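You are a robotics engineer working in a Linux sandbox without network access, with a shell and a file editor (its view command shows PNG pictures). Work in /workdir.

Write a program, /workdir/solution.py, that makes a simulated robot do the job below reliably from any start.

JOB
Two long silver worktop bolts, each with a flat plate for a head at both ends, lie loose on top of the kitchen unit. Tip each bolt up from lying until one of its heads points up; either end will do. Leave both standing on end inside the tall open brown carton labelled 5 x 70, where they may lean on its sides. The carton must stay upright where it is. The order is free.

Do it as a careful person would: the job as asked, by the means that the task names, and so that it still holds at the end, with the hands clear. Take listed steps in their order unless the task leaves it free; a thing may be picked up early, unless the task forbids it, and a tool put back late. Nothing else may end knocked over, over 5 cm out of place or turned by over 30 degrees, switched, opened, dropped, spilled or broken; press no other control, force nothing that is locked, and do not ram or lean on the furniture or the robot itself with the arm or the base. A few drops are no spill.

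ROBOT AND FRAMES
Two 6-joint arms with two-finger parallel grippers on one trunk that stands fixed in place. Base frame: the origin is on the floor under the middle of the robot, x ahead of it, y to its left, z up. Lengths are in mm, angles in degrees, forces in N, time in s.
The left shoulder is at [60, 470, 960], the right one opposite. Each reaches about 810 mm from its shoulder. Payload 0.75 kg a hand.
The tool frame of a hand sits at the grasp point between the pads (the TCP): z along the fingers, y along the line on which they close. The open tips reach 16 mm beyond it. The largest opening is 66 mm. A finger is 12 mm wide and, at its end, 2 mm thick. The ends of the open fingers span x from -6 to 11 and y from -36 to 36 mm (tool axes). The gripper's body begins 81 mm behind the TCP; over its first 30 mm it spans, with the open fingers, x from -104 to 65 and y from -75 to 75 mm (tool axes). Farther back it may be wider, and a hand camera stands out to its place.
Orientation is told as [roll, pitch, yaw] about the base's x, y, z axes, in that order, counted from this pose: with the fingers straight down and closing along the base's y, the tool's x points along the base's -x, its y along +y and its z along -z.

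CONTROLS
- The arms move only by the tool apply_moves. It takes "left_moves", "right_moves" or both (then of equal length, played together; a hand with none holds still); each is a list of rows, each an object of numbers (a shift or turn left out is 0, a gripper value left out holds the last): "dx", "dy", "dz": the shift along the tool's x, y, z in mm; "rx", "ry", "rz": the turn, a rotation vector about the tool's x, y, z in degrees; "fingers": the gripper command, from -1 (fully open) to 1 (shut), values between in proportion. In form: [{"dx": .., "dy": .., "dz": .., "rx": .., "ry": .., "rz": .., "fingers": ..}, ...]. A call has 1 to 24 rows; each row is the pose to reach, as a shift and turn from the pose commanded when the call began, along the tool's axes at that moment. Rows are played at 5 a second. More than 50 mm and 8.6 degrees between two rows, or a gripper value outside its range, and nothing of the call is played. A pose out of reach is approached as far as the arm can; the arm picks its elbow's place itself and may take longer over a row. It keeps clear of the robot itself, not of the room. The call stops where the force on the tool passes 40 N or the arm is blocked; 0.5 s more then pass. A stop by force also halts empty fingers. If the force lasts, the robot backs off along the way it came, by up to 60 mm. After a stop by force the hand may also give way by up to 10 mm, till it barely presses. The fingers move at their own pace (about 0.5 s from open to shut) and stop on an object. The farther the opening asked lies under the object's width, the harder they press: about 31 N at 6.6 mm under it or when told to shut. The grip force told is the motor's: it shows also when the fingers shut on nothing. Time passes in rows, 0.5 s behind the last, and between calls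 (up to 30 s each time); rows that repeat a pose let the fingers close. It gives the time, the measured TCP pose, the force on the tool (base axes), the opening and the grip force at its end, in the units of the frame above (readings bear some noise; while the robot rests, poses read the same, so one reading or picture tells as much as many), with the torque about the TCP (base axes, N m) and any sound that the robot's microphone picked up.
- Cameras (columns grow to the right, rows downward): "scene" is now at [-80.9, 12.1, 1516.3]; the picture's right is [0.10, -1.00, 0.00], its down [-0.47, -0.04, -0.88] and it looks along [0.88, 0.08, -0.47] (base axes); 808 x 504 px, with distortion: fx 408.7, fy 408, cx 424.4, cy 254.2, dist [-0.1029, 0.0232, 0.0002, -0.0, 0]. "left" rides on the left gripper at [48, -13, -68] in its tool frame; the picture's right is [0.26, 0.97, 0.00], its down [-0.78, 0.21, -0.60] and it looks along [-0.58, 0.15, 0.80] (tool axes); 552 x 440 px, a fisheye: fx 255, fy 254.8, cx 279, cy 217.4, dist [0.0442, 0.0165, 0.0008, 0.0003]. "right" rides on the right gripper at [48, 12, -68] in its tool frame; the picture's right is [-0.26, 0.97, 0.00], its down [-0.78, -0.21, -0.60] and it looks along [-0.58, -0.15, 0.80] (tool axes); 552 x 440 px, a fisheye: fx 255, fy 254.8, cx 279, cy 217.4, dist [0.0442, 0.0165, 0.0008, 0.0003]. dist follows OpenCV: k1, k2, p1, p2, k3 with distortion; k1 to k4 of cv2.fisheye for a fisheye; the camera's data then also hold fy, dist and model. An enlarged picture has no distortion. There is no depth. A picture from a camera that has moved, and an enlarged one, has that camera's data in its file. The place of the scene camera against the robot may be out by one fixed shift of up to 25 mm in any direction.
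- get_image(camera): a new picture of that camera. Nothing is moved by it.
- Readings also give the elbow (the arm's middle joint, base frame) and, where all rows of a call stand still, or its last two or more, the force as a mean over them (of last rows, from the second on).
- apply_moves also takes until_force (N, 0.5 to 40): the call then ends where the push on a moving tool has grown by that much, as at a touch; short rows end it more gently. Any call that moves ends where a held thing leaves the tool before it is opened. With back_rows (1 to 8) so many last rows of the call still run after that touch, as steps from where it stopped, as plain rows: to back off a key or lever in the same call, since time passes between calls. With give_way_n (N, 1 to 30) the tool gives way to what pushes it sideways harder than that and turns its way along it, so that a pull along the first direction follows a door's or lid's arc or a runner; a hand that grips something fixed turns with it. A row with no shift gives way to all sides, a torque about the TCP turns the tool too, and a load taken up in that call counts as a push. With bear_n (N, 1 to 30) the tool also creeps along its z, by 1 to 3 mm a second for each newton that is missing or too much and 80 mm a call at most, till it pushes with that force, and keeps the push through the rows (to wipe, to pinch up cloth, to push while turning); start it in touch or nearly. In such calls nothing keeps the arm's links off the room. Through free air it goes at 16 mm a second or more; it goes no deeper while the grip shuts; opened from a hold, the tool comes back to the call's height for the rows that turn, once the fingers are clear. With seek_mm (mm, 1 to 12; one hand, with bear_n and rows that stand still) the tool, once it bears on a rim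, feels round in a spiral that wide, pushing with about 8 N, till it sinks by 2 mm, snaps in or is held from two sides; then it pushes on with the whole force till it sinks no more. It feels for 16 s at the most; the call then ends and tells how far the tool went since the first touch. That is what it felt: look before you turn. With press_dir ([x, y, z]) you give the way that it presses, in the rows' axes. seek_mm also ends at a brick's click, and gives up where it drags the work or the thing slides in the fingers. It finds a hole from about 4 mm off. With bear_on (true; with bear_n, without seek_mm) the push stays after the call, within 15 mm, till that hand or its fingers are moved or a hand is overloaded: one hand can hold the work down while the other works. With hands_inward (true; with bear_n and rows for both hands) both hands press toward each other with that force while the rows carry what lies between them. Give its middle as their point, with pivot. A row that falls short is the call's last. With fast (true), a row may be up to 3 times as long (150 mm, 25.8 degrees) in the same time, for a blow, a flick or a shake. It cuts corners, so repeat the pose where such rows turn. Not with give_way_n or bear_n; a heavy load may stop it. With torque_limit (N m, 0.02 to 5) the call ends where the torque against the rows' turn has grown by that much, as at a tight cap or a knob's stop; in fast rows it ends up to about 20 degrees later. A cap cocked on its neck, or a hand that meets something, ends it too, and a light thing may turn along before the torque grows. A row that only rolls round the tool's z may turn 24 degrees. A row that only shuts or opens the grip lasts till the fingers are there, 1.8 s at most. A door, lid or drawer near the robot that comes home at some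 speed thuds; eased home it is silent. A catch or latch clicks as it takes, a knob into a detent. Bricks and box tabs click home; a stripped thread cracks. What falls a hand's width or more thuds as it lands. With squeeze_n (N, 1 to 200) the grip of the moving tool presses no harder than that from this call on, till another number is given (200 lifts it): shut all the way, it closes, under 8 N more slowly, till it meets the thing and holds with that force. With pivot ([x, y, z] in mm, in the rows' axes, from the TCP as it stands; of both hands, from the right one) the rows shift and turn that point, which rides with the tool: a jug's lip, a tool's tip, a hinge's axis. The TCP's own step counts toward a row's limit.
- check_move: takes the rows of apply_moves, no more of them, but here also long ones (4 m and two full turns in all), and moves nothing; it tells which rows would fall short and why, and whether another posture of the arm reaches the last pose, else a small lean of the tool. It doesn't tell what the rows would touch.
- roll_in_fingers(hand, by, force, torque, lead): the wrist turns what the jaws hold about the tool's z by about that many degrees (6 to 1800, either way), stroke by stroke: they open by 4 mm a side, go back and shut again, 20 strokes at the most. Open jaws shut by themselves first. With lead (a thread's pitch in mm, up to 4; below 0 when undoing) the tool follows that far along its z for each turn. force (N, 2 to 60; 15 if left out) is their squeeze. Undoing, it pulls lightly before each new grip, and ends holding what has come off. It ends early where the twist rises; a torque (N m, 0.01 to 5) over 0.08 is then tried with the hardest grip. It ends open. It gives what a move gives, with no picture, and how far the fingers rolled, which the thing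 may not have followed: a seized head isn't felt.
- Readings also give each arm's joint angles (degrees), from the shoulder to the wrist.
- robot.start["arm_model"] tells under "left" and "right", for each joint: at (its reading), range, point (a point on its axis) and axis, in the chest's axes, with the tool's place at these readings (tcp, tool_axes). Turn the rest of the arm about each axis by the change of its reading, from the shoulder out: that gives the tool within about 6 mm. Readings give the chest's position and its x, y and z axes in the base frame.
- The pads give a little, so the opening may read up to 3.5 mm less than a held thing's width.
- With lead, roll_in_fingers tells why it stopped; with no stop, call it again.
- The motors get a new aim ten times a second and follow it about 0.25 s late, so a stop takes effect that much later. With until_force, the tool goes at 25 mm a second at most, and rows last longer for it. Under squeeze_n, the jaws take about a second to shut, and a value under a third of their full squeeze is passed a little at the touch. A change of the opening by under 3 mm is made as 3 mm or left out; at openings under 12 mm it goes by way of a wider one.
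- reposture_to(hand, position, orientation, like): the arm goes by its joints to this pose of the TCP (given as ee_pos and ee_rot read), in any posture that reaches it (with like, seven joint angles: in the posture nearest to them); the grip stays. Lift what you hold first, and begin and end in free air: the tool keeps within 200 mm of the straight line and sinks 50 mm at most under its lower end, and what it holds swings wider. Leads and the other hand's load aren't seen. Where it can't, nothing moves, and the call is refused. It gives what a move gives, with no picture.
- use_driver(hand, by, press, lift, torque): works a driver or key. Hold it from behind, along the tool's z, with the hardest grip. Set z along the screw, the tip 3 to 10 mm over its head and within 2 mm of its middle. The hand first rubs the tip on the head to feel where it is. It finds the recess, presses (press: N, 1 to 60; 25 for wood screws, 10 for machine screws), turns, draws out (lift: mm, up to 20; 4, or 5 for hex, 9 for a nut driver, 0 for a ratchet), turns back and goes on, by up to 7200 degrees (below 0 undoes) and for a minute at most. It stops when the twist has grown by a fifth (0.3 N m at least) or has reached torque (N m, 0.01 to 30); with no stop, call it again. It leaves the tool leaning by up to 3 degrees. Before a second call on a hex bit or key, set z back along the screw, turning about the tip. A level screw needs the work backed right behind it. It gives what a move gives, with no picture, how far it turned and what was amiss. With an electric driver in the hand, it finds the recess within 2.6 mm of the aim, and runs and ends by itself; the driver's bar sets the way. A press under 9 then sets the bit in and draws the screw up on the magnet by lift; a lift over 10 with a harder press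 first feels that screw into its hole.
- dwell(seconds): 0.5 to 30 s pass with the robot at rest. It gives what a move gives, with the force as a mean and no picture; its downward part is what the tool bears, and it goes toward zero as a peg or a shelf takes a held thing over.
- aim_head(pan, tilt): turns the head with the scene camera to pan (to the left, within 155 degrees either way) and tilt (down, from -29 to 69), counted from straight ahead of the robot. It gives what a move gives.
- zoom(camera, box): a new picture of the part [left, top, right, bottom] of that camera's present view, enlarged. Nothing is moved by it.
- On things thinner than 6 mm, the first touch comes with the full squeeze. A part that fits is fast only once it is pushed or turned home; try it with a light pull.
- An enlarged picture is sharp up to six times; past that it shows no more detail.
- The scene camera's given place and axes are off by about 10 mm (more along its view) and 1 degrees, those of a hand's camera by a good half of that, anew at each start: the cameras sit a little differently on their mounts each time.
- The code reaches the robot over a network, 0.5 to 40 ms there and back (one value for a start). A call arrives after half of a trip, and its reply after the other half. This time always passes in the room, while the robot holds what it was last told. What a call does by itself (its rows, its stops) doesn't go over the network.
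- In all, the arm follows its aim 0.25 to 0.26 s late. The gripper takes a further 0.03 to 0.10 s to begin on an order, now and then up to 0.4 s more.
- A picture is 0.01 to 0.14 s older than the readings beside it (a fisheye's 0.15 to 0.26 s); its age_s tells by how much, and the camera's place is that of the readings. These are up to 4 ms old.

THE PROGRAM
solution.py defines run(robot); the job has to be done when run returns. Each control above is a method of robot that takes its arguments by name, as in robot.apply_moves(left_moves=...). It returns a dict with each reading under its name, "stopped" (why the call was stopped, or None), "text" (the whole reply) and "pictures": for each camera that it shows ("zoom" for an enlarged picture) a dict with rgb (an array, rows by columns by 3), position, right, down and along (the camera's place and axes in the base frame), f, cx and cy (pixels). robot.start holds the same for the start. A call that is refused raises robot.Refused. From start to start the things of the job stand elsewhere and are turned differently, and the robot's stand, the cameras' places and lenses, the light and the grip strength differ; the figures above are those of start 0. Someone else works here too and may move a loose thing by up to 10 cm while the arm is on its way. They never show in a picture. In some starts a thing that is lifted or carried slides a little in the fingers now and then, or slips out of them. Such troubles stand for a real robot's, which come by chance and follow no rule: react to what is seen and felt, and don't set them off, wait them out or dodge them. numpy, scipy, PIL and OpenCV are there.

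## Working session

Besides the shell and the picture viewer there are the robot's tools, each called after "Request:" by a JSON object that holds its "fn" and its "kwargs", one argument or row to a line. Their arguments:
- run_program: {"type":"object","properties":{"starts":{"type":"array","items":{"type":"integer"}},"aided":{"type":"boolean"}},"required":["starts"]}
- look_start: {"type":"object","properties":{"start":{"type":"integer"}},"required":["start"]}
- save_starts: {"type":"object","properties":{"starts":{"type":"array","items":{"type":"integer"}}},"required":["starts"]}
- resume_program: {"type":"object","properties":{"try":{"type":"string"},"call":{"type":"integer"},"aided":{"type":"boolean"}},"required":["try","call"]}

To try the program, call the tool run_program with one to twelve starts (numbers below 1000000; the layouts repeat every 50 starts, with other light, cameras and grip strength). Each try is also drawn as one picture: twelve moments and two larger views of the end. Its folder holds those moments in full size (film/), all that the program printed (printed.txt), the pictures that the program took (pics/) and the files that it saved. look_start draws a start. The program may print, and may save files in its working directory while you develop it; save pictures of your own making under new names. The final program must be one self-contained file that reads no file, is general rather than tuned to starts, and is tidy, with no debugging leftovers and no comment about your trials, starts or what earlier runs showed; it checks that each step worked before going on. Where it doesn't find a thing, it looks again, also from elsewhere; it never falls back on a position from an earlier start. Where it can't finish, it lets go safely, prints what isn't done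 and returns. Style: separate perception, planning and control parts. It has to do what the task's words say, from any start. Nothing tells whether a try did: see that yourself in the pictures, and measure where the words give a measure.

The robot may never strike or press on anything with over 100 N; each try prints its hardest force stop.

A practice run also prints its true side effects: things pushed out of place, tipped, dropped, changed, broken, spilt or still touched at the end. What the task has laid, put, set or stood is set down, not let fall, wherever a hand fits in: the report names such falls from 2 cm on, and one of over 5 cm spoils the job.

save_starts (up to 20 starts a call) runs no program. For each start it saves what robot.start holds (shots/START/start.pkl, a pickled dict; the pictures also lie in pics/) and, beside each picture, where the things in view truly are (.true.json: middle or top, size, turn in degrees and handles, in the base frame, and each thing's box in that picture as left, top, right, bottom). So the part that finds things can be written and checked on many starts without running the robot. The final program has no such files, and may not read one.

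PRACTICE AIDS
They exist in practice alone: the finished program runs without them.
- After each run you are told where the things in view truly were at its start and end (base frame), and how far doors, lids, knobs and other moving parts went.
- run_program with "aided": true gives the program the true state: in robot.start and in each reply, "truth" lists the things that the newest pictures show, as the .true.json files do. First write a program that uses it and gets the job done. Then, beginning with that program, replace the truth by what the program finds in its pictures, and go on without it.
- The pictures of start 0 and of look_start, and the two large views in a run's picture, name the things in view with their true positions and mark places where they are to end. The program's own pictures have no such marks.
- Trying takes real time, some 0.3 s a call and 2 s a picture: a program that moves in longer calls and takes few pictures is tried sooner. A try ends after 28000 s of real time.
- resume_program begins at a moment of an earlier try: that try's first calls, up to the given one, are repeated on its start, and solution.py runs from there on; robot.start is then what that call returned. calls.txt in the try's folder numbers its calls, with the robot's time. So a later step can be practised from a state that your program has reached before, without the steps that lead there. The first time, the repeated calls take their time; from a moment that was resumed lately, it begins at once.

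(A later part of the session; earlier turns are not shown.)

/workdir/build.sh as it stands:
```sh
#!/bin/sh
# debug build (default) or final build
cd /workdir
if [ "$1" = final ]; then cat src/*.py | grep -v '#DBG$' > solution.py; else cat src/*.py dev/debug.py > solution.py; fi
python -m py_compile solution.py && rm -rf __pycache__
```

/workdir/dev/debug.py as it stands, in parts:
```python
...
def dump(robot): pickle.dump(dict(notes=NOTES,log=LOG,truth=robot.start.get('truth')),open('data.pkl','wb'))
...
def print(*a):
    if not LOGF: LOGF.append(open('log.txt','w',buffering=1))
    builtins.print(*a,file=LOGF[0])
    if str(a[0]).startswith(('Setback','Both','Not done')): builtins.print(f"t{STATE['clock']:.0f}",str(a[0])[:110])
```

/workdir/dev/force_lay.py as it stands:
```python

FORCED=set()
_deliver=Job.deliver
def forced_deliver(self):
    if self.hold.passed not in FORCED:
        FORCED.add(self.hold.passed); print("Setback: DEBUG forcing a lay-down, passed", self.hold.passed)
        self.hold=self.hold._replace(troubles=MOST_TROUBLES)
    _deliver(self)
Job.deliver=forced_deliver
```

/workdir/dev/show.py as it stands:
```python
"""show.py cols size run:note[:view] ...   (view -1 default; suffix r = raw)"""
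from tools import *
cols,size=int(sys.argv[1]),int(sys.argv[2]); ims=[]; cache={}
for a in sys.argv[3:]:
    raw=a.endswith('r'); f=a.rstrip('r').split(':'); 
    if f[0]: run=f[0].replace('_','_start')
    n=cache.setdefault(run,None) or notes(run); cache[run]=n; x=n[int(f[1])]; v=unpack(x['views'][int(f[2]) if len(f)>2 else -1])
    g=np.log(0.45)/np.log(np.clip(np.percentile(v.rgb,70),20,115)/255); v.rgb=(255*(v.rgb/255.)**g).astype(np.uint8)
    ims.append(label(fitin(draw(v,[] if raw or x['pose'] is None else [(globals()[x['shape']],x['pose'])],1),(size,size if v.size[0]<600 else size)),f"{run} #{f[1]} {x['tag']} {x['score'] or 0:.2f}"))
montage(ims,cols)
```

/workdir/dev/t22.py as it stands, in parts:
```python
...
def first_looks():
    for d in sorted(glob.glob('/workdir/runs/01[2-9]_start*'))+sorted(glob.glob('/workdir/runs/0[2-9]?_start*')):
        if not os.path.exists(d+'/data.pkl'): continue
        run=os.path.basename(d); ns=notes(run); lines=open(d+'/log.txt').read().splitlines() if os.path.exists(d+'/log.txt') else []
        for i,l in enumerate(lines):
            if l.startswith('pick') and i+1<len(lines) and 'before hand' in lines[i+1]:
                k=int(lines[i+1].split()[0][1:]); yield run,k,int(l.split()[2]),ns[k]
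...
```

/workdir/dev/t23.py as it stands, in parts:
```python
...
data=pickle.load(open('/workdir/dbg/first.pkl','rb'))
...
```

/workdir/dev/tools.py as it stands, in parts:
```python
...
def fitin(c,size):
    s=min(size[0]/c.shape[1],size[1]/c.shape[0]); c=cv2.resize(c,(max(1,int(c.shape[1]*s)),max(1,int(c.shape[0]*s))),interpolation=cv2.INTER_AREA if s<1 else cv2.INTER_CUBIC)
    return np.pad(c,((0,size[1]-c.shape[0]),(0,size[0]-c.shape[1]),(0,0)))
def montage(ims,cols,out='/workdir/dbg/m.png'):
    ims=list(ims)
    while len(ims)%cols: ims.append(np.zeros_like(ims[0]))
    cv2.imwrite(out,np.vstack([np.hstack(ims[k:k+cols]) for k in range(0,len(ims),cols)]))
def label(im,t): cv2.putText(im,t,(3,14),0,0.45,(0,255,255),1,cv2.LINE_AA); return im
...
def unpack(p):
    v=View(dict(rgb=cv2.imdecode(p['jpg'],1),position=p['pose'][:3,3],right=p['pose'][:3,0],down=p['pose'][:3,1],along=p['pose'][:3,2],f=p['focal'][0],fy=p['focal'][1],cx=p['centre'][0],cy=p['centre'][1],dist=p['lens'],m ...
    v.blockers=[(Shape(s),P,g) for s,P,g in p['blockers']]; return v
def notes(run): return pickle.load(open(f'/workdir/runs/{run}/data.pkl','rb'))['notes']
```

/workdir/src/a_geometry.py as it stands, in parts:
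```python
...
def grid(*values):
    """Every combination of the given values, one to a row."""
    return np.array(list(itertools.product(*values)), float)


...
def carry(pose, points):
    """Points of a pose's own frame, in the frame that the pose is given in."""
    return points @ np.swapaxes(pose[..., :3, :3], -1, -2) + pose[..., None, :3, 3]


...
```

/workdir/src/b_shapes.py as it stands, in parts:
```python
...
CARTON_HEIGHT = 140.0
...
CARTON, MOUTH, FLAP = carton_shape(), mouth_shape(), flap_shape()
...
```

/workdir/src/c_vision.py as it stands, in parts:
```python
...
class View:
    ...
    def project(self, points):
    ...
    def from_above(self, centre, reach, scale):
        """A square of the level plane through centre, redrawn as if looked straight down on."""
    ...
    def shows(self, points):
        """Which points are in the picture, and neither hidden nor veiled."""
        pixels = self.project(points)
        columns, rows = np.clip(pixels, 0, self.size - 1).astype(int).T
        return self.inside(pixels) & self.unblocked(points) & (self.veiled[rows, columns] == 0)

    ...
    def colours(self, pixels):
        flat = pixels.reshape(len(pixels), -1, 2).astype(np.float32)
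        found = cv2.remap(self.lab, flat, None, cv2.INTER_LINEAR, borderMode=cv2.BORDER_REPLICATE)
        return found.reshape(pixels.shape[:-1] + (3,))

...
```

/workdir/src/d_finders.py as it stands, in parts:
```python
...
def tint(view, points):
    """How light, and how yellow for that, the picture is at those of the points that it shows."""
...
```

```bash
cd /workdir/dev && (OMP_NUM_THREADS=1 python t10.py $(seq 0 14) > ../dbg/p0.txt 2>&1 & OMP_NUM_THREADS=1 python t10.py $(seq 15 29) > ../dbg/p1.txt 2>&1; wait); cat ../dbg/p0.txt ../dbg/p1.txt | cut -c1-170
```

```text
0 [490.  13.] 133
     l-1 -0.51 (2.2s) lean25 own -0.15 oth -inf foot[-17, 4, 3] slant9 room12/500~ side110 sight0.80
     r-1 -1.15 (5.5s) lean25 own -inf oth -1.15 HAND -0.81 [0.0, -50.0, 270.0] roll76 (0.2s)~ foot[10, 3, 3] slant9 room11/9~ side120 sight0.87
1 [ 394. -149.] -75
     r+1 -0.06 (2.5s) lean25 own -0.06 oth -1.28 foot[14, 3, 3] slant0 room13/500~ side240 sight0.87
     l+1 -0.24 (6.3s) lean25 own -0.24 oth -1.06 foot[-21, 2, 3] slant17 room9/9 side100 sight0.87
2 [ 371. -193.] -65
     r-1 -0.06 (2.7s) lean25 own -0.06 oth -1.50 foot[-15, -4, 3] slant0 room20/500~ side210 sight0.80~
     l+1 -1.12 (8.1s) lean25 own -1.45 oth -1.12 HAND -0.23 [0.0, 50.0, 90.0] roll52 (0.2s)~ foot[19, 3, 5] slant0 room12/8~ side280 sight0.93
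3 [374.  52.] 159
     l-1 -0.06 (2.4s) lean25 own -0.06 oth -inf foot[-14, -1, 3] slant0 room16/500 side90 sight0.87
     r-1 -1.64 (6.7s) lean25 own -inf oth -1.23 HAND -0.64 [-45.0, -100.0, 90.0] roll52 (0.2s)~ foot[20, 3, 3] slant0 room13/9~ side150 sight0.53~
4 [430. -33.] -69
     r-1 -0.06 (3.0s) lean25 own -0.06 oth -1.25 foot[15, 3, 3] slant0 room12/500~ side250 sight0.87
     l+1 -0.25 (7.1s) lean25 own -0.25 oth -1.07 foot[-22, 2, 3] slant9 room13/12 side110 sight0.87
5 [ 435. -134.] -127
     r-1 -0.17 (2.7s) lean25 own -0.17 oth -1.38 foot[-17, 4, 3] slant9 room12/500~ side210 sight0.80~
     l-1 -0.73 (7.0s) lean25 own -0.73 oth -1.15 foot[14, 1, 3] slant17 room7/6 side110 sight0.80
6 [400. -70.] 115
     l-1 -0.15 (2.1s) lean25 own -0.15 oth -1.31 foot[-19, 3, 3] slant9 room12/500 side100 sight0.80
     r-1 -1.15 (5.6s) lean25 own -1.50 oth -1.15 HAND -0.30 [0.0, 150.0, 90.0] roll52 (0.2s)~~ foot[9, 3, 3] slant9 room11/12 side100 sight0.80
7 [478.  -1.] 87
     r-1 -0.24 (2.2s) lean25 own -0.24 oth -1.25 foot[-22, 2, 3] slant17 room13/500 side270 sight0.73
     l+1 -0.25 (5.1s) lean25 own -0.25 oth -1.28 foot[22, 2, 3] slant17 room13/14~ side90 sight0.73
8 [412.  22.] -90
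     l+1 -0.06 (3.8s) lean25 own -0.06 oth -1.15 foot[-20, 3, 3] slant0 room13/500 side100 sight0.87
     r+1 -0.15 (12.8s) lean25 own -0.15 oth -1.07 foot[10, 3, 3] slant9 room12/10 side260 sight0.87
9 [ 440. -104.] -111
     r+1 -0.14 (2.9s) lean25 own -0.14 oth -1.24 foot[22, 2, 3] slant0 room14/500 side250 sight0.87
     l+1 -0.61 (6.4s) lean25 own -0.25 oth -1.31 foot[-16, 4, 3] slant17 room9/12 side100 sight0.87
10 [385.   8.] 44
     r+1 -0.06 (3.2s) lean25 own -0.06 oth -inf foot[17, 4, 3] slant0 room12/500~ side250 sight0.87
     l-1 -1.06 (5.3s) lean25 own -inf oth -1.06 HAND -0.60 [-45.0, -150.0, 90.0] roll52 (0.2s)~~ foot[-15, 3, 3] slant0 room10/10 side260 sight0.87
11 [ 393. -229.] 143
     r+1 -1.31 (2.0s) lean25 own -1.31 oth -inf foot[21, 3, 3] slant9 room13/500~ side150 sight0.00 WATCH -0.78 [  1. 242. 180.] (0.2s)~
     l+1 -2.79 (4.7s) lean15 own -1.47 oth -3.57 foot[0, 3, 9] slant24 room10/3~ side130 sight0.60
12 [434.  39.] 34
     r+1 -0.15 (2.2s) lean25 own -0.15 oth -inf foot[15, 3, 3] slant9 room10/500 side250 sight0.87
     l+1 -1.15 (5.6s) lean25 own -inf oth -1.15 HAND -0.53 [-45.0, -150.0, 90.0] roll52 (0.2s)~~ foot[-15, 3, 3] slant9 room10/8 side250 sight0.87
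13 [409.  31.] -63
     l+1 -0.11 (2.6s) lean25 own -0.11 oth -1.15 foot[17, 4, 3] slant0 room12/500~ side140 sight0.67~
     r-1 -0.12 (5.9s) lean25 own -0.12 oth -1.16 foot[-17, -4, 1] slant9 room10/7~ side270 sight0.87
14 [417. -35.] 114
     r-1 -0.46 (2.2s) lean25 own -0.46 oth -1.15 foot[-21, 2, 3] slant24 room13/500 side290 sight0.80
     l+1 -0.57 (5.3s) lean25 own -0.15 oth -2.10 foot[10, 3, 3] slant9 room12/12 side100 sight0.80
15 [370.  13.] -61
     r-1 -0.06 (2.6s) lean25 own -0.06 oth -1.15 foot[-15, 3, 3] slant0 room12/500~ side260 sight0.87
     l+1 -0.41 (7.0s) lean25 own -0.41 oth -1.11 foot[18, 3, 7] slant0 room12/8~ side140 sight0.53~
16 [441.  49.] -90
     l+1 -0.06 (3.7s) lean25 own -0.06 oth -1.15 foot[-18, 3, 3] slant0 room12/500 side110 sight0.87
     r-1 -0.15 (6.0s) lean25 own -0.15 oth -1.06 foot[20, 3, 3] slant9 room13/16 side260 sight0.87
17 [ 373. -196.] 179
     r-1 -0.74 (1.9s) lean25 own -0.74 oth -1.44 foot[22, 2, 3] slant0 room14/500~ side180 sight0.40~
     l+1 -1.42 (3.8s) lean25 own -0.66 oth -1.96 foot[-7, -3, 3] slant24 room10/6 side100 sight0.87
18 [431.  29.] 157
     l+1 -0.06 (3.3s) lean25 own -0.06 oth -inf foot[-14, 3, 3] slant0 room13/500~ side110 sight0.87
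     r+1 -1.52 (6.1s) lean25 own -inf oth -1.21 HAND -0.72 [0.0, -50.0, 270.0] roll76 (0.2s)~ foot[14, 1, 3] slant0 room7/5~ side100 sight0.87
19 [435.  51.] -40
     r+1 -0.15 (2.8s) lean25 own -0.15 oth -1.23 foot[14, -1, 3] slant9 room13/500 side250 sight0.87
     l+1 -0.23 (6.4s) lean25 own -0.23 oth -1.33 foot[-20, 3, 3] slant0 room13/8~ side150 sight0.53~
20 [445. -40.] -103
     r-1 -0.06 (4.2s) lean25 own -0.06 oth -1.16 foot[21, 3, 3] slant0 room13/500 side250 sight0.87
     l-1 -0.16 (12.4s) lean25 own -0.16 oth -1.09 foot[-16, 3, 3] slant9 room12/10 side110 sight0.87
21 [427. -43.] -154
     r-1 -0.33 (2.7s) lean25 own -0.33 oth -1.15 foot[21, 2, 3] slant24 room13/500~ side210 sight0.73~
     l-1 -0.50 (6.3s) lean25 own -0.14 oth -1.59 foot[-7, 4, 2] slant9 room13/6~ side110 sight0.87
22 [399.  24.] -4
     r+1 -0.22 (2.6s) lean25 own -0.07 oth -2.20 foot[14, -2, 3] slant0 room17/500~ side250 sight0.87
     l-1 -1.18 (7.6s) lean25 own -1.18 oth -1.84 foot[-21, 2, 3] slant9 room13/12~ side170 sight0.00 WATCH -0.67 [  59. -152.  176.] (0.2s)~
23 [382.  -7.] -121
     l+1 -0.06 (2.6s) lean25 own -0.06 oth -1.18 foot[-15, 3, 3] slant0 room12/500~ side100 sight0.87
     r-1 -0.15 (6.8s) lean25 own -0.15 oth -1.12 foot[18, 3, 3] slant9 room12/8 side220 sight0.73~
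24 [ 394. -179.] 30
     r+1 -0.06 (2.3s) lean25 own -0.06 oth -inf foot[-16, 4, 3] slant0 room12/500~ side240 sight0.80
     l-1 -1.20 (5.0s) lean25 own -inf oth -1.00 HAND -0.25 [0.0, 50.0, 90.0] roll52 (0.2s)~ foot[16, -4, 1] slant0 room12/10~ side240 sight0.80
25 [384.   6.] -25
     r+1 -0.06 (3.9s) lean25 own -0.06 oth -1.36 foot[-14, -2, 3] slant0 room17/500 side260 sight0.87
     l+1 -1.18 (14.6s) lean25 own -1.16 oth -1.17 foot[19, 3, 3] slant9 room11/11~ side170 sight0.00 WATCH -0.73 [-136. -207.  185.] (0.2s)~
26 [409.  25.] 174
     l+1 -0.06 (2.3s) lean25 own -0.06 oth -2.58 foot[-14, -2, 3] slant0 room17/500~ side100 sight0.87
     r+1 -1.18 (6.3s) lean25 own -1.75 oth -1.18 HAND -0.71 [0.0, -50.0, 270.0] roll76 (0.2s)~ foot[14, -2, 3] slant0 room8/5~ side100 sight0.87
27 [ 440. -179.] -154
     r+1 -0.53 (2.4s) lean25 own -0.53 oth -2.20 foot[-19, 3, 3] slant0 room12/500~ side190 sight0.53~
     l-1 -1.28 (5.8s) lean15 own -0.62 oth -1.48 foot[14, -2, 6] slant17 room12/9 side100 sight0.87
28 [509.   8.] -83
     r+1 -0.24 (3.7s) lean25 own -0.24 oth -1.17 foot[-18, 3, 3] slant17 room10/500~ side260 sight0.87
     l+1 -1.68 (12.0s) lean20 own -0.21 oth -1.15 foot[19, 3, 4] slant9 room12/13~ side110 sight0.87
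29 [ 375. -152.] 97
     r+1 -0.07 (2.6s) lean25 own -0.07 oth -1.25 foot[-22, 2, 3] slant0 room13/500~ side280 sight0.80
     l-1 -0.61 (5.8s) lean25 own -0.25 oth -1.13 foot[22, 2, 3] slant17 room13/13~ side100 sight0.73
```

```bash
cd /workdir && ./build.sh && cat dev/force_lay.py >> solution.py
```

```text
(no output)
```

Request:
{"fn": "run_program", "kwargs": {
  "starts": [26,28,68,74],
  "aided": true
}}

```text
start 26: the program ran to its end; ended at 533 s after 370 calls; force stops 0; side effects: none; picture: runs/017_start26/film.png
truly, at the start (base frame, mm): worktop bolt middle [447.0, -127.0, 953.0], turned -99.0 degrees; open box of five by seventy screws middle [409.0, 21.0, 1048.0], turned 174.0 degrees; worktop bolt middle [438.0, 149.0, 953.0], turned 80.0 degrees; brass screw middle [420.0, -326.0, 949.0], turned -90.0 degrees
truly, at the end (base frame, mm): worktop bolt middle [393.0, 33.0, 1022.0], turned -66.0 degrees; open box of five by seventy screws middle [409.0, 21.0, 1048.0], turned 174.0 degrees; worktop bolt middle [433.0, 35.0, 1021.0], turned 78.0 degrees; brass screw middle [420.0, -326.0, 949.0], turned -90.0 degrees
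truly, parts that move: east base cupboard left door turns from 0 (shut) to 100 (open) degrees: 0 at the start, 0 to 0 on the way, 0 at the end; east base cupboard right door turns from 0 (shut) to 100 (open) degrees: 0 at the start, 0 to 0 on the way, 0 at the end
t42 Setback: the left arm stopped short: stopped in row 9 (left hand): the held thing left the tool; the commanded
t77 Setback: the left arm stopped short: stopped in row 6 (left hand): the held thing left the tool; the commanded
t114 Setback: DEBUG forcing a lay-down, passed
t125 Setback: the bolt had to be laid down again.
t338 Setback: DEBUG forcing a lay-down, passed
t355 Setback: the bolt had to be laid down again.
t408 Setback: the left arm stopped short: stopped in row 7 (left hand): the held thing left the tool; the commanded
t533 Both bolts stand in the carton.

start 28: the program ran to its end; ended at 601 s after 466 calls; force stops 0; side effects: none; picture: runs/017_start28/film.png
truly, at the start (base frame, mm): worktop bolt middle [525.0, -162.0, 953.0], turned -127.0 degrees; open box of five by seventy screws middle [513.0, 8.0, 1048.0], turned -83.0 degrees; worktop bolt middle [538.0, 235.0, 953.0], turned -119.0 degrees; brass screw middle [520.0, -331.0, 949.0], turned -90.0 degrees
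truly, at the end (base frame, mm): worktop bolt middle [502.0, 30.0, 1021.0], turned 129.0 degrees; open box of five by seventy screws middle [512.0, 8.0, 1048.0], turned -84.0 degrees; worktop bolt middle [501.0, 9.0, 1019.0], turned 117.0 degrees
truly, parts that move: east base cupboard right door turns from 0 (shut) to 100 (open) degrees: 0 at the start, 0 to 0 on the way, 0 at the end; east base cupboard left door turns from 0 (shut) to 100 (open) degrees: 0 at the start, 0 to 0 on the way, 0 at the end
t46 Setback: DEBUG forcing a lay-down, passed
t58 Setback: the bolt had to be laid down again.
t304 Setback: DEBUG count fell short
t322 Setback: DEBUG count fell short
t331 Setback: DEBUG count fell short
t331 Setback: the bolt is not to be seen in the carton.
t601 Not done: 1 of 2 bolts stand in the carton.

start 68: the program ran to its end; ended at 427 s after 276 calls; force stops 0; side effects: none; picture: runs/017_start68/film.png
truly, at the start (base frame, mm): worktop bolt middle [435.0, -144.0, 953.0], turned -129.0 degrees; open box of five by seventy screws middle [429.0, 25.0, 1047.0], turned 157.0 degrees; worktop bolt middle [404.0, 271.0, 953.0], turned 79.0 degrees; brass screw middle [420.0, -299.0, 949.0], turned -90.0 degrees
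truly, at the end (base frame, mm): worktop bolt middle [419.0, 45.0, 1021.0], turned -69.0 degrees; open box of five by seventy screws middle [430.0, 26.0, 1047.0], turned 158.0 degrees; worktop bolt middle [451.0, 31.0, 1021.0], turned 30.0 degrees; brass screw middle [420.0, -299.0, 949.0], turned -90.0 degrees
truly, parts that move: east base cupboard left door turns from 0 (shut) to 100 (open) degrees: 0 at the start, 0 to 0 on the way, 0 at the end; east base cupboard right door turns from 0 (shut) to 100 (open) degrees: 0 at the start, 0 to 0 on the way, 0 at the end
t43 Setback: the left arm stopped short: stopped in row 9 (left hand): the held thing left the tool; the commanded
t76 Setback: DEBUG forcing a lay-down, passed
t87 Setback: the bolt had to be laid down again.
t286 Setback: DEBUG forcing a lay-down, passed
t302 Setback: the bolt had to be laid down again.
t427 Both bolts stand in the carton.

start 74: the program ran to its end; ended at 466 s after 316 calls; force stops 0; side effects: none; picture: runs/017_start74/film.png
truly, at the start (base frame, mm): worktop bolt middle [391.0, -323.0, 953.0], turned -66.0 degrees; open box of five by seventy screws middle [392.0, -176.0, 1047.0], turned 30.0 degrees; worktop bolt middle [360.0, 18.0, 953.0], turned -68.0 degrees; brass screw middle [370.0, -519.0, 949.0], turned -90.0 degrees; hob unit top drawer middle [467.0, 642.0, 817.0], slid to 0.0 (shut 0.0, open 400.0)
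truly, at the end (base frame, mm): worktop bolt middle [376.0, -195.0, 1021.0], turned -81.0 degrees; open box of five by seventy screws middle [392.0, -177.0, 1047.0], turned 30.0 degrees; worktop bolt middle [415.0, -175.0, 1021.0], turned -7.0 degrees; brass screw middle [370.0, -519.0, 949.0], turned -90.0 degrees; hob unit top drawer middle [467.0, 642.0, 817.0], slid to 0.0 (shut 0.0, open 400.0)
truly, parts that move: hob unit top drawer slides from 0 (shut) to 400 (open) mm: 0 at the start, 0 to 0 on the way, 0 at the end; east base cupboard right door turns from 0 (shut) to 100 (open) degrees: 0 at the start, 0 to 0 on the way, 0 at the end; east base cupboard left door turns from 0 (shut) to 100 (open) degrees: 0 at the start, 0 to 0 on the way, 0 at the end
t42 Setback: DEBUG forcing a lay-down, passed
t52 Setback: the bolt had to be laid down again.
t77 Setback: the bolt is not where it was.
t271 Setback: DEBUG forcing a lay-down, passed
t295 Setback: the bolt had to be laid down again.
t366 Setback: the bolt has slid in the fingers.
t441 Setback: DEBUG count fell short
t466 Both bolts stand in the carton.
```

```bash
cd /workdir; grep -n -B7 -A4 "left the tool" runs/017_start26/log.txt runs/017_start68/log.txt | cut -d- -f2- | cut -c1-220; grep -n "peek\|standing\|support\|vs truth\|lookout\|Setback\|placing\|foot miss" runs/017_start28/log.txt | cut -c1-150 | head -90
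```

```text
7-#5 c20 t28 still lying 0.75 n177 
8-#6 c23 t31 before hand 0.52 n223 [-2.8  3.7 -5.6 -0.9 -0.3  1.2]
9-#7 c26 t34 before hand 0.56 n207 [-1.1  0.1 -4.  -0.  -0.1 -0.2]
10-#8 c30 t38 before hand 0.65 n194 [-0.9  0.5 -1.3 -0.2  0.8 -0.1]
11-pinch miss: out, up, aside [-1.5 -2.6 -0.4]
12-opening 4.9
13-   t 42.2 [ 455.8  251.9 1030.9] 
runs/017_start26/log.txt:14:Setback: the left arm stopped short: stopped in row 9 (left hand): the held thing left the tool; the commanded pose is now the measured one.
15-The bolt has slipped out of the fingers.
16-#9 c35 t47 carton again 0.79 n194 [-0.   0.   0.   0.8  0.8  0. ]
17-#10 c37 t48 lying 0.72 n191 
18-#11 c41 t52 lying 0.73 n176 
-
21-#13 c46 t62 still lying 0.73 n176 
22-#14 c49 t65 before hand 0.62 n221 [ 1.1 -1.4 -1.6 -0.1 -0.7  0.4]
23-#15 c53 t69 before hand 0.62 n214 [-0.3 -1.1  1.6 -0.5  0.1 -0.6]
24-#16 c57 t73 before hand 0.47 n192 [-0.8 -0.2  0.4 -0.1  0.2 -0.3]
25-pinch miss: out, up, aside [-2.7 -2.  -0.1]
26-opening 5.1
27-   t 77.0 [ 455.2  266.1 1017.3] 
runs/017_start26/log.txt:28:Setback: the left arm stopped short: stopped in row 6 (left hand): the held thing left the tool; the commanded pose is now the measured one.
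29-The bolt has slipped out of the fingers.
30-#17 c62 t82 carton again 0.79 n194 [-0.  -0.  -0.   0.8  0.8 -0. ]
31-#18 c64 t84 lying 0.72 n191 
32-#19 c68 t88 lying 0.74 n180 
-
141-#84 c277 t396 before hand 0.50 n142 [-2.4  0.4  2.3 -0.1 -0.   0.2]
142-pinch miss: out, up, aside [-0.9  3.8 -0.4]
143-#85 c281 t399 before hand 0.57 n175 [-0.9  0.   2.5 -0.2 -0.8 -0.5]
144-#86 c285 t403 before hand 0.61 n162 [-1.6  1.1  2.8  0.3  0.2 -0.1]
145-pinch miss: out, up, aside [-0.2 -2.3  0.1]
146-opening 4.9
147-   t 407.5 [ 461.4  251.9 1023.7] 
runs/017_start26/log.txt:148:Setback: the left arm stopped short: stopped in row 7 (left hand): the held thing left the tool; the commanded pose is now the measured one.
149-The bolt has slipped out of the fingers.
150-#87 c290 t412 carton again 0.78 n193 [-0.  -0.   0.   0.8  0.9 -0. ]
151-#88 c294 t417 lying 0.70 n191 
152-pick left -1 -0.08 [0. 0. 0.]
-
7-#5 c20 t30 still lying 0.70 n173 
8-#6 c23 t32 before hand 0.64 n209 [ 1.3  0.1 -0.3  0.5  0.6  0.2]
9-#7 c26 t34 before hand 0.66 n195 [ 0.  -0.7 -0.6  0.2  0.2 -0. ]
10-#8 c30 t38 before hand 0.60 n182 [ 0.3 -0.2  0.4  0.1 -0.7  0. ]
11-pinch miss: out, up, aside [-1.5 -2.8  3.3]
12-opening 5.0
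13-   t 42.8 [ 424.2  373.2 1035.3] 
runs/017_start68/log.txt:14:Setback: the left arm stopped short: stopped in row 9 (left hand): the held thing left the tool; the commanded pose is now the measured one.
15-The bolt has slipped out of the fingers.
16-#9 c35 t47 carton again 0.85 n179 [ 0.3  0.1 -0.3 -0.6 -0.7 -0.1]
17-#10 c37 t49 lying 0.76 n180 
18-#11 c41 t53 lying 0.73 n174 
15:Setback: DEBUG forcing a lay-down, passed False
17:Setback: the bolt had to be laid down again.
39:   vs truth: centre [-3.1  0.7 -0.3] tilt 80.5 99
40:placing -0.17 sight 0.87 side 240.0 foot [[-14.8   3.2   3. ]] up [ -4.  -11.  134.5]
47:   vs truth: centre [-1.3  0.2 -0.5] tilt 81.5 98
48:   foot miss [-0.8  0.9 -2.6]
53:   vs truth: centre [-0.1  0.4 -0.4] tilt 82.2 97
54:   foot miss [ 0.1  1.5 -6.7]
59:   foot miss [-0.2 -2.1 -0.7]
60:   foot miss [-0.2 -2.1 -0.7]
61:lookout left -0.97
62:#38 c119 t172 peek 0.77 n192 [ 9.4  4.2  4.9  1.8  1.5 -5.2]
63:#39 c120 t172 standing 0.68 n95 
64:    support 43 foot -1.6
65:   vs truth: centre [ 0.4  0.6 -0.8] tilt 81.8 90
85:   vs truth: centre [-2.5 -1.1 -0.8] tilt 78.9 98
86:placing -0.16 sight 0.87 side 110.0 foot [[22.3  1.8  1.5]] up [  4.  -11.  134.5]
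93:   vs truth: centre [-1.  -0.5 -0.8] tilt 82.1 98
94:   foot miss [ 4.1  4.6 -4.1]
101:   vs truth: centre [-1.5  0.   0.1] tilt 81.9 98
102:   foot miss [ 0.1  0.6 -4.2]
107:   vs truth: centre [-2.   0.2  0.2] tilt 82.2 98
108:   foot miss [ -0.7  -1.8 -10.1]
113:   foot miss [0.8 0.9 0.4]
114:   foot miss [0.8 0.9 0.4]
115:lookout right -0.97
116:#71 c199 t304 peek 0.79 n232 [-3.4  2.2 -2.4 -1.4 -1.4 -0.7]
117:#72 c200 t304 standing 0.43 n167 
118:    support 26 foot 17.4
119:   vs truth: centre [ 2.1  2.1 -1.8] tilt 73.2 82
120:#73 c200 t304 standing none 
121:Setback: DEBUG count fell short
122:lookout left -0.97
123:#74 c203 t322 peek 0.78 n204 [12.7 21.9  9.3  0.6  2.1 -4.7]
124:#75 c204 t322 standing 0.52 n138 
125:    support 36 foot -1.0
126:   vs truth: centre [ 3.5 -3.8 -1.1] tilt 75.6 82
127:#76 c204 t322 standing none 
128:Setback: DEBUG count fell short
129:lookout left -0.95
130:#77 c206 t331 peek 0.76 n232 [14.3 22.6 12.6  0.6  2.1 -4.9]
131:#78 c207 t331 standing 0.63 n104 
132:    support 40 foot 1.0
133:   vs truth: centre [ 0.6 -0.1 -0.4] tilt 71.8 107
134:#79 c207 t331 standing 0.45 n47 
135:    support 11 foot 3.3
136:Setback: DEBUG count fell short
137:Setback: the bolt is not to be seen in the carton.
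165:lookout right -1.11
166:#107 c294 t423 peek 0.74 n191 [-2.   1.7 -1.7  0.2 -0.4 -0.8]
167:#108 c295 t423 standing 0.59 n78 
168:    support 28 foot -0.2
169:   vs truth: centre [ 2.2  0.1 -0.3] tilt 79.3 82
170:#109 c295 t423 standing 0.39 n53 
171:    support 8 foot 11.4
199:lookout right -1.17
200:#137 c383 t513 peek 0.79 n173 [-5.3  0.5 -1.7  0.5 -0.4 -1.1]
201:#138 c384 t513 standing 0.45 n84 
202:    support 17 foot 13.1
226:lookout right -1.18
227:#162 c464 t591 peek 0.69 n232 [-8.4  4.4 -0.8 -0.  -0.7 -1.4]
228:#163 c465 t591 standing 0.58 n113 
229:    support 37 foot 0.1
230:   vs truth: centre [ 0.6  0.1 -0.4] tilt 71.9 107
231:#164 c465 t591 standing 0.45 n80 
232:    support 16 foot 9.2
```

```bash
cd /workdir/dev && python show.py 3 520 017_28:72 :75 :78 :108 :138 :163 && cp ../dbg/m.png ../dbg/m1.png && python show.py 3 520 017_26:8 :16 :86 017_68:8 017_26:8r :16r
```

```text
(no output)
```

View /workdir/dbg/m1.png

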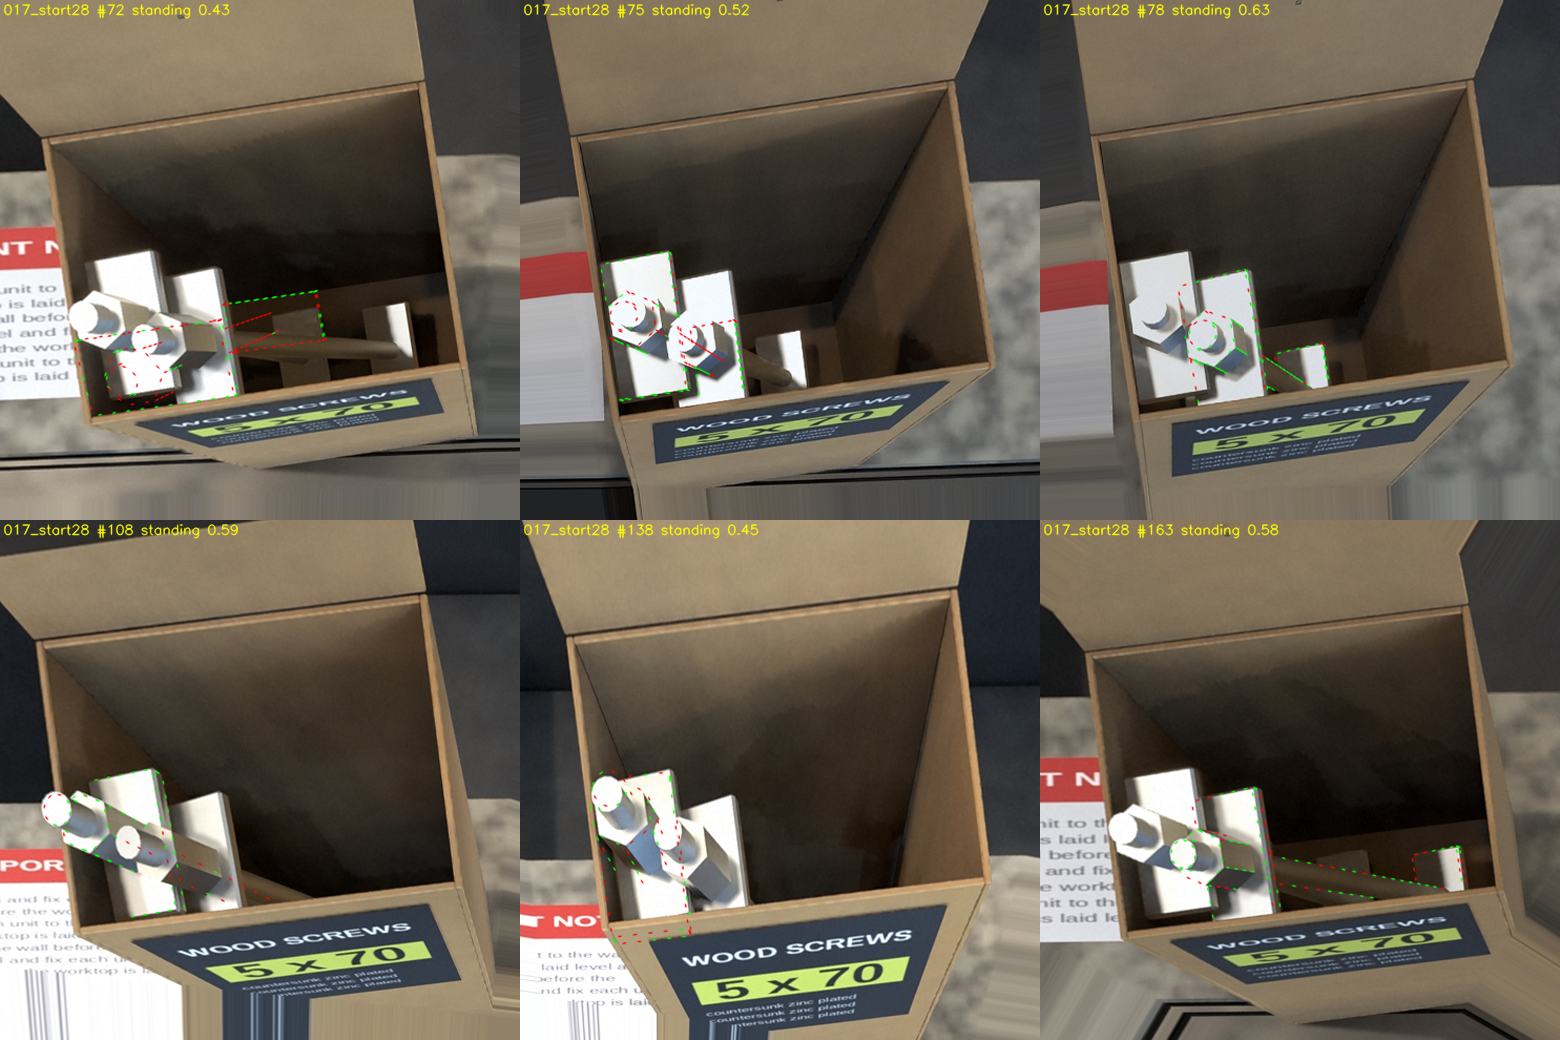

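View /workdir/dbg/m.png

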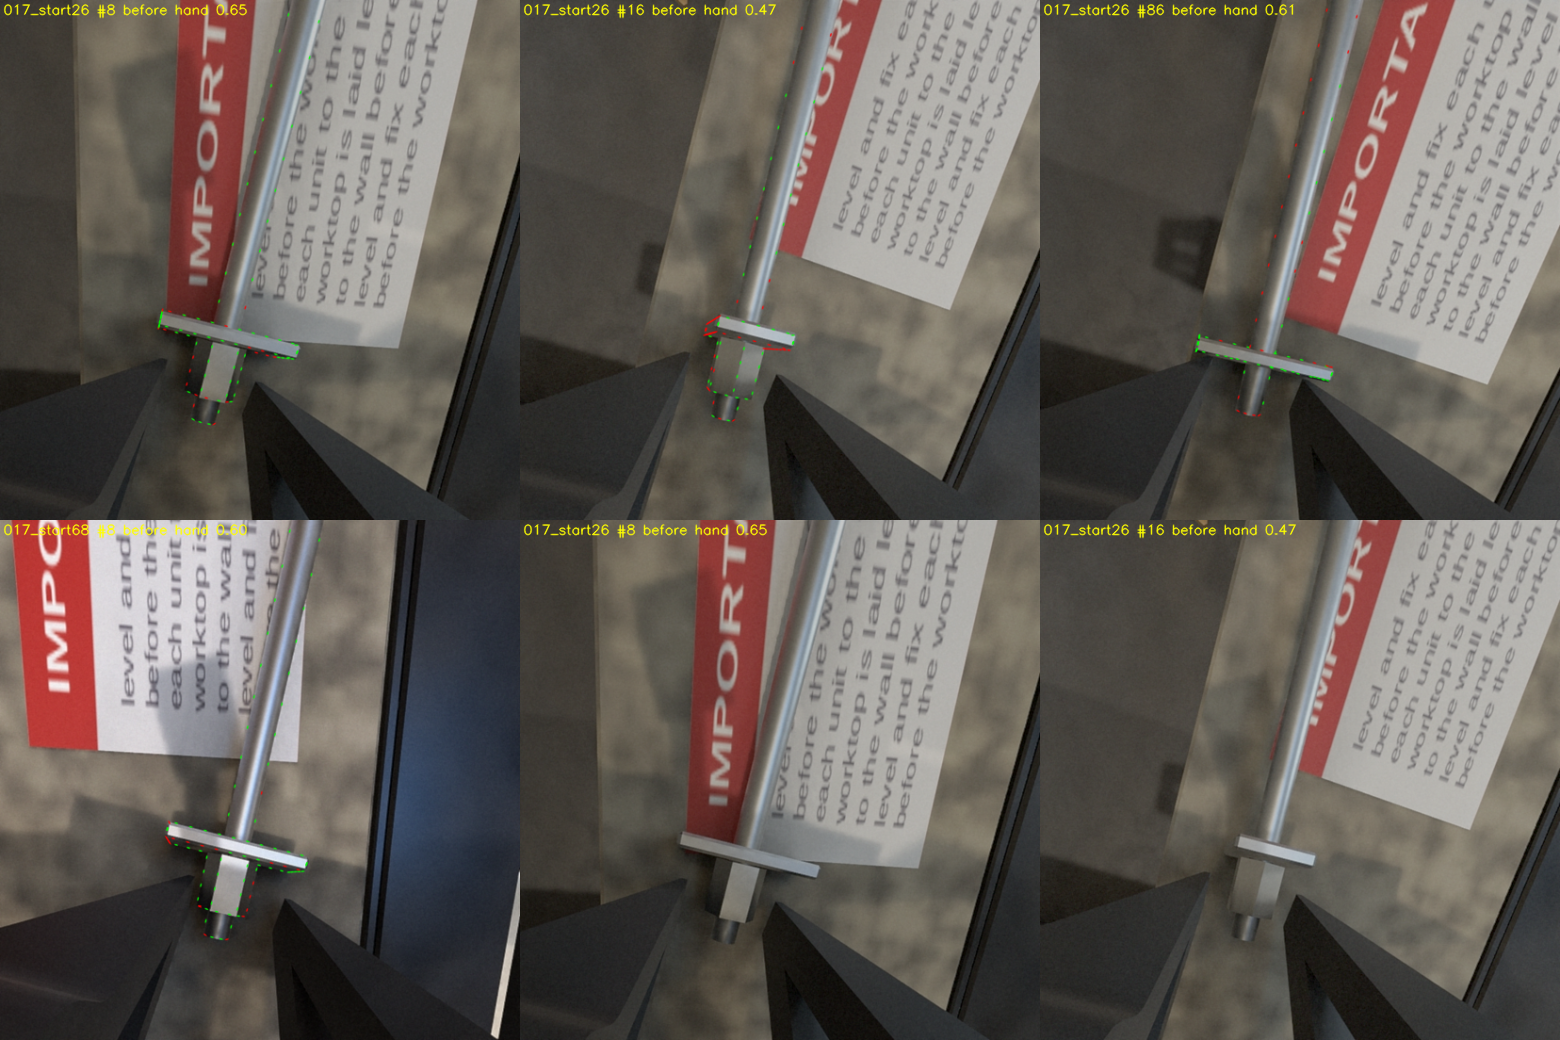

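```bash
cd /workdir/dev && cat t20.py; cat peeks.py; cat > t24.py <<'E'
"""collect all peeks: view (unveiled), carton pose, true count"""
from tools import *
import os
out=[]
for d in sorted(glob.glob('/workdir/runs/01[3-9]_start*')+glob.glob('/workdir/runs/0[2-9]?_start*')):
    if not os.path.exists(d+'/data.pkl'): continue
    run=os.path.basename(d); ns=notes(run)
    for k,n in enumerate(ns):
        if n['tag']=='standing' and ns[k-1]['tag']=='peek':
            p=n['views'][0]; carton=p['blockers'][-1][1]; th=n['truth'] or []
            cnt=sum('bolt' in t['name'] and t['centre'][2]>1000 and t['tilt']>50 for t in th)
            out.append((run.replace('_start','_')+f':{k}',p,carton,cnt))
pickle.dump(out,open('/workdir/dbg/peeks.pkl','wb')); print(len(out),[ (o[0],o[3]) for o in out])
E
python t24.py
```

```text
from tools import *
face=np.array(list(itertools.product([0],(-12,-9,-6,6,9,12),(-5,0,5))))
for run in sys.argv[1:]:
    N=notes(run)
    for k,x in enumerate(N):
        if x['tag']=='standing' and N[k-1]['tag']=='peek':
            v=unpack(x['views'][0]); C=v.blockers[1][1]; v.blockers=v.blockers[:2]
            v=v if v.size[0]==v.size[1] else v.from_above(C[:3,3]+135*Z,55,4.5); s=''
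            nt=sum(1 for t in x['truth'] if 'bolt' in t['name'] and t['centre'][2]>990)
            rim=carry(C,MOUTH.points*0.93+(CARTON_HEIGHT-6)*Z); rim=rim[v.shows(rim)]; rc=np.median(v.colours(v.project(rim)),0); card=brownness(v,rim)
            for n in range(3):
                f=fit_standing_bolt(v,C)
                if not f or f.support<12: break
                end=1 if f.pose[2,0]>0 else -1
                p=carry(f.pose,face+(PLATE_X[end]+1.5*end)*X); p=p[v.shows(p)]
                c=np.median(v.colours(v.project(p)),0) if len(p) else np.zeros(3)
                s+=f" | {'T' if n<nt else 'F'} sup {f.support:.0f} L {c[0]/rc[0]:.2f} br {brownness(v,p)/card:.2f}"
                v.veil(BOLT,f.pose)
            print(run,k,s,flush=True)
"""peeks.py cols size run... : raw tight peek zooms"""
from tools import *
ims=[]
for run in sys.argv[3:]:
    N=notes(run)
    for k,x in enumerate(N):
        if x['tag']=='standing' and N[k-1]['tag']=='peek':
            v=unpack(x['views'][0]); ims.append(label(fitin(v.rgb[:,:,::-1].copy(),(int(sys.argv[2]),)*2),f'{run} #{k}'))
montage(ims,int(sys.argv[1]))
62 [('013_10:40', 1), ('013_12:37', 1), ('013_12:77', 2), ('013_13:40', 1), ('013_13:74', 2), ('013_14:29', 1), ('013_14:63', 2), ('013_14:66', 2), ('013_7:29', 1), ('013_7:58', 2), ('013_8:29', 1), ('013_9:29', 1), ('013_9:58', 2), ('014_10:29', 1), ('014_10:63', 2), ('014_11:48', 1), ('014_11:87', 1), ('014_11:145', 1), ('014_11:176', 2), ('014_11:179', 2), ('014_17:29', 1), ('014_17:61', 2), ('014_22:40', 1), ('014_22:88', 2), ('014_27:37', 1), ('014_27:65', 2), ('014_8:37', 1), ('014_8:76', 2), ('015_15:31', 1), ('015_15:65', 2), ('015_16:34', 1), ('015_16:69', 2), ('015_18:34', 1), ('015_18:77', 2), ('015_19:33', 1), ('015_19:61', 2), ('015_20:37', 1), ('015_20:65',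 2), ('015_21:43', 1), ('015_21:80', 2), ('015_23:29', 1), ('015_23:65', 2), ('015_24:34', 1), ('015_24:68', 2), ('015_25:38', 1), ('015_25:84', 2), ('015_61:42', 1), ('015_61:72', 2), ('017_26:59', 1), ('017_26:119', 2), ('017_28:39', 1), ('017_28:72', 2), ('017_28:75', 2), ('017_28:78', 2), ('017_28:108', 2), ('017_28:138', 2), ('017_28:163', 2), ('017_68:46', 1), ('017_68:88', 2), ('017_74:51', 1), ('017_74:106', 2), ('017_74:109', 2)]
```

```bash
cd /workdir/dev && cat > t25.py <<'E'
from tools import *
data=pickle.load(open('/workdir/dbg/peeks.pkl','rb')); ims=[]
for name,p,C,cnt in data:
    v=unpack(p); C=v.blockers[1][1]; v.blockers=v.blockers[:2]
    v=v if v.size[0]==v.size[1] else v.from_above(C[:3,3]+135*Z,55,4.5)
    wall=tint(v,carry(C,MOUTH.points*0.93+(CARTON_HEIGHT-6)*Z))
    pts=carry(C,grid(np.arange(-38,39),np.arange(-28,29),[CARTON_HEIGHT])); pts=pts[v.shows(pts)]
    px=v.project(pts); L,_,b=v.colours(px).T; y=b/(L+16)
    m=(L>1.1*wall[0])&(y<0.75*wall[1])
    print(name,cnt,'wall',np.round(wall,2),'area',m.sum())
    im=v.rgb[:,:,::-1].copy()
    for q in px[m]: cv2.circle(im,tuple(q.astype(int)),1,(255,0,255),-1)
    ims.append(label(fitin(im,(230,230)),f'{name} {cnt} {m.sum()}'))
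montage(ims,8)
E
python t25.py | sort -k2,2 -k7,7n | awk '{print $1,$2,$NF}' | sort -k2,2 -k3,3n | tr '\n' ';'
```

```text
015_16:34 1 399;014_11:87 1 411;015_25:38 1 423;014_10:29 1 435;017_28:39 1 447;017_26:59 1 455;014_27:37 1 460;015_18:34 1 466;014_17:29 1 467;014_22:40 1 469;013_14:29 1 471;013_9:29 1 474;013_10:40 1 497;015_15:31 1 502;015_20:37 1 508;015_21:43 1 511;017_68:46 1 517;014_11:145 1 530;015_19:33 1 541;014_11:48 1 553;013_13:40 1 566;013_7:29 1 570;015_61:42 1 570;014_8:37 1 572;013_12:37 1 584;015_23:29 1 614;017_74:51 1 644;013_8:29 1 655;015_24:34 1 727;014_22:88 2 460;017_28:138 2 629;017_28:108 2 638;014_27:65 2 696;017_28:163 2 701;017_74:106 2 713;017_28:72 2 742;017_28:75 2 746;017_28:78 2 747;014_17:61 2 845;017_26:119 2 848;014_11:176 2 850;014_10:63 2 860;015_25:84 2 866;015_21:80 2 869;015_19:61 2 921;013_14:63 2 928;015_61:72 2 962;017_68:88 2 974;014_11:179 2 1025;017_74:109 2 1029;013_9:58 2 1035;015_18:77 2 1057;015_24:68 2 1066;015_15:65 2 1070;015_20:65 2 1072;013_12:77 2 1095;015_16:69 2 1101;013_13:74 2 1102;014_8:76 2 1102;013_7:58 2 1112;015_23:65 2 1120;013_14:66 2 1136;
```

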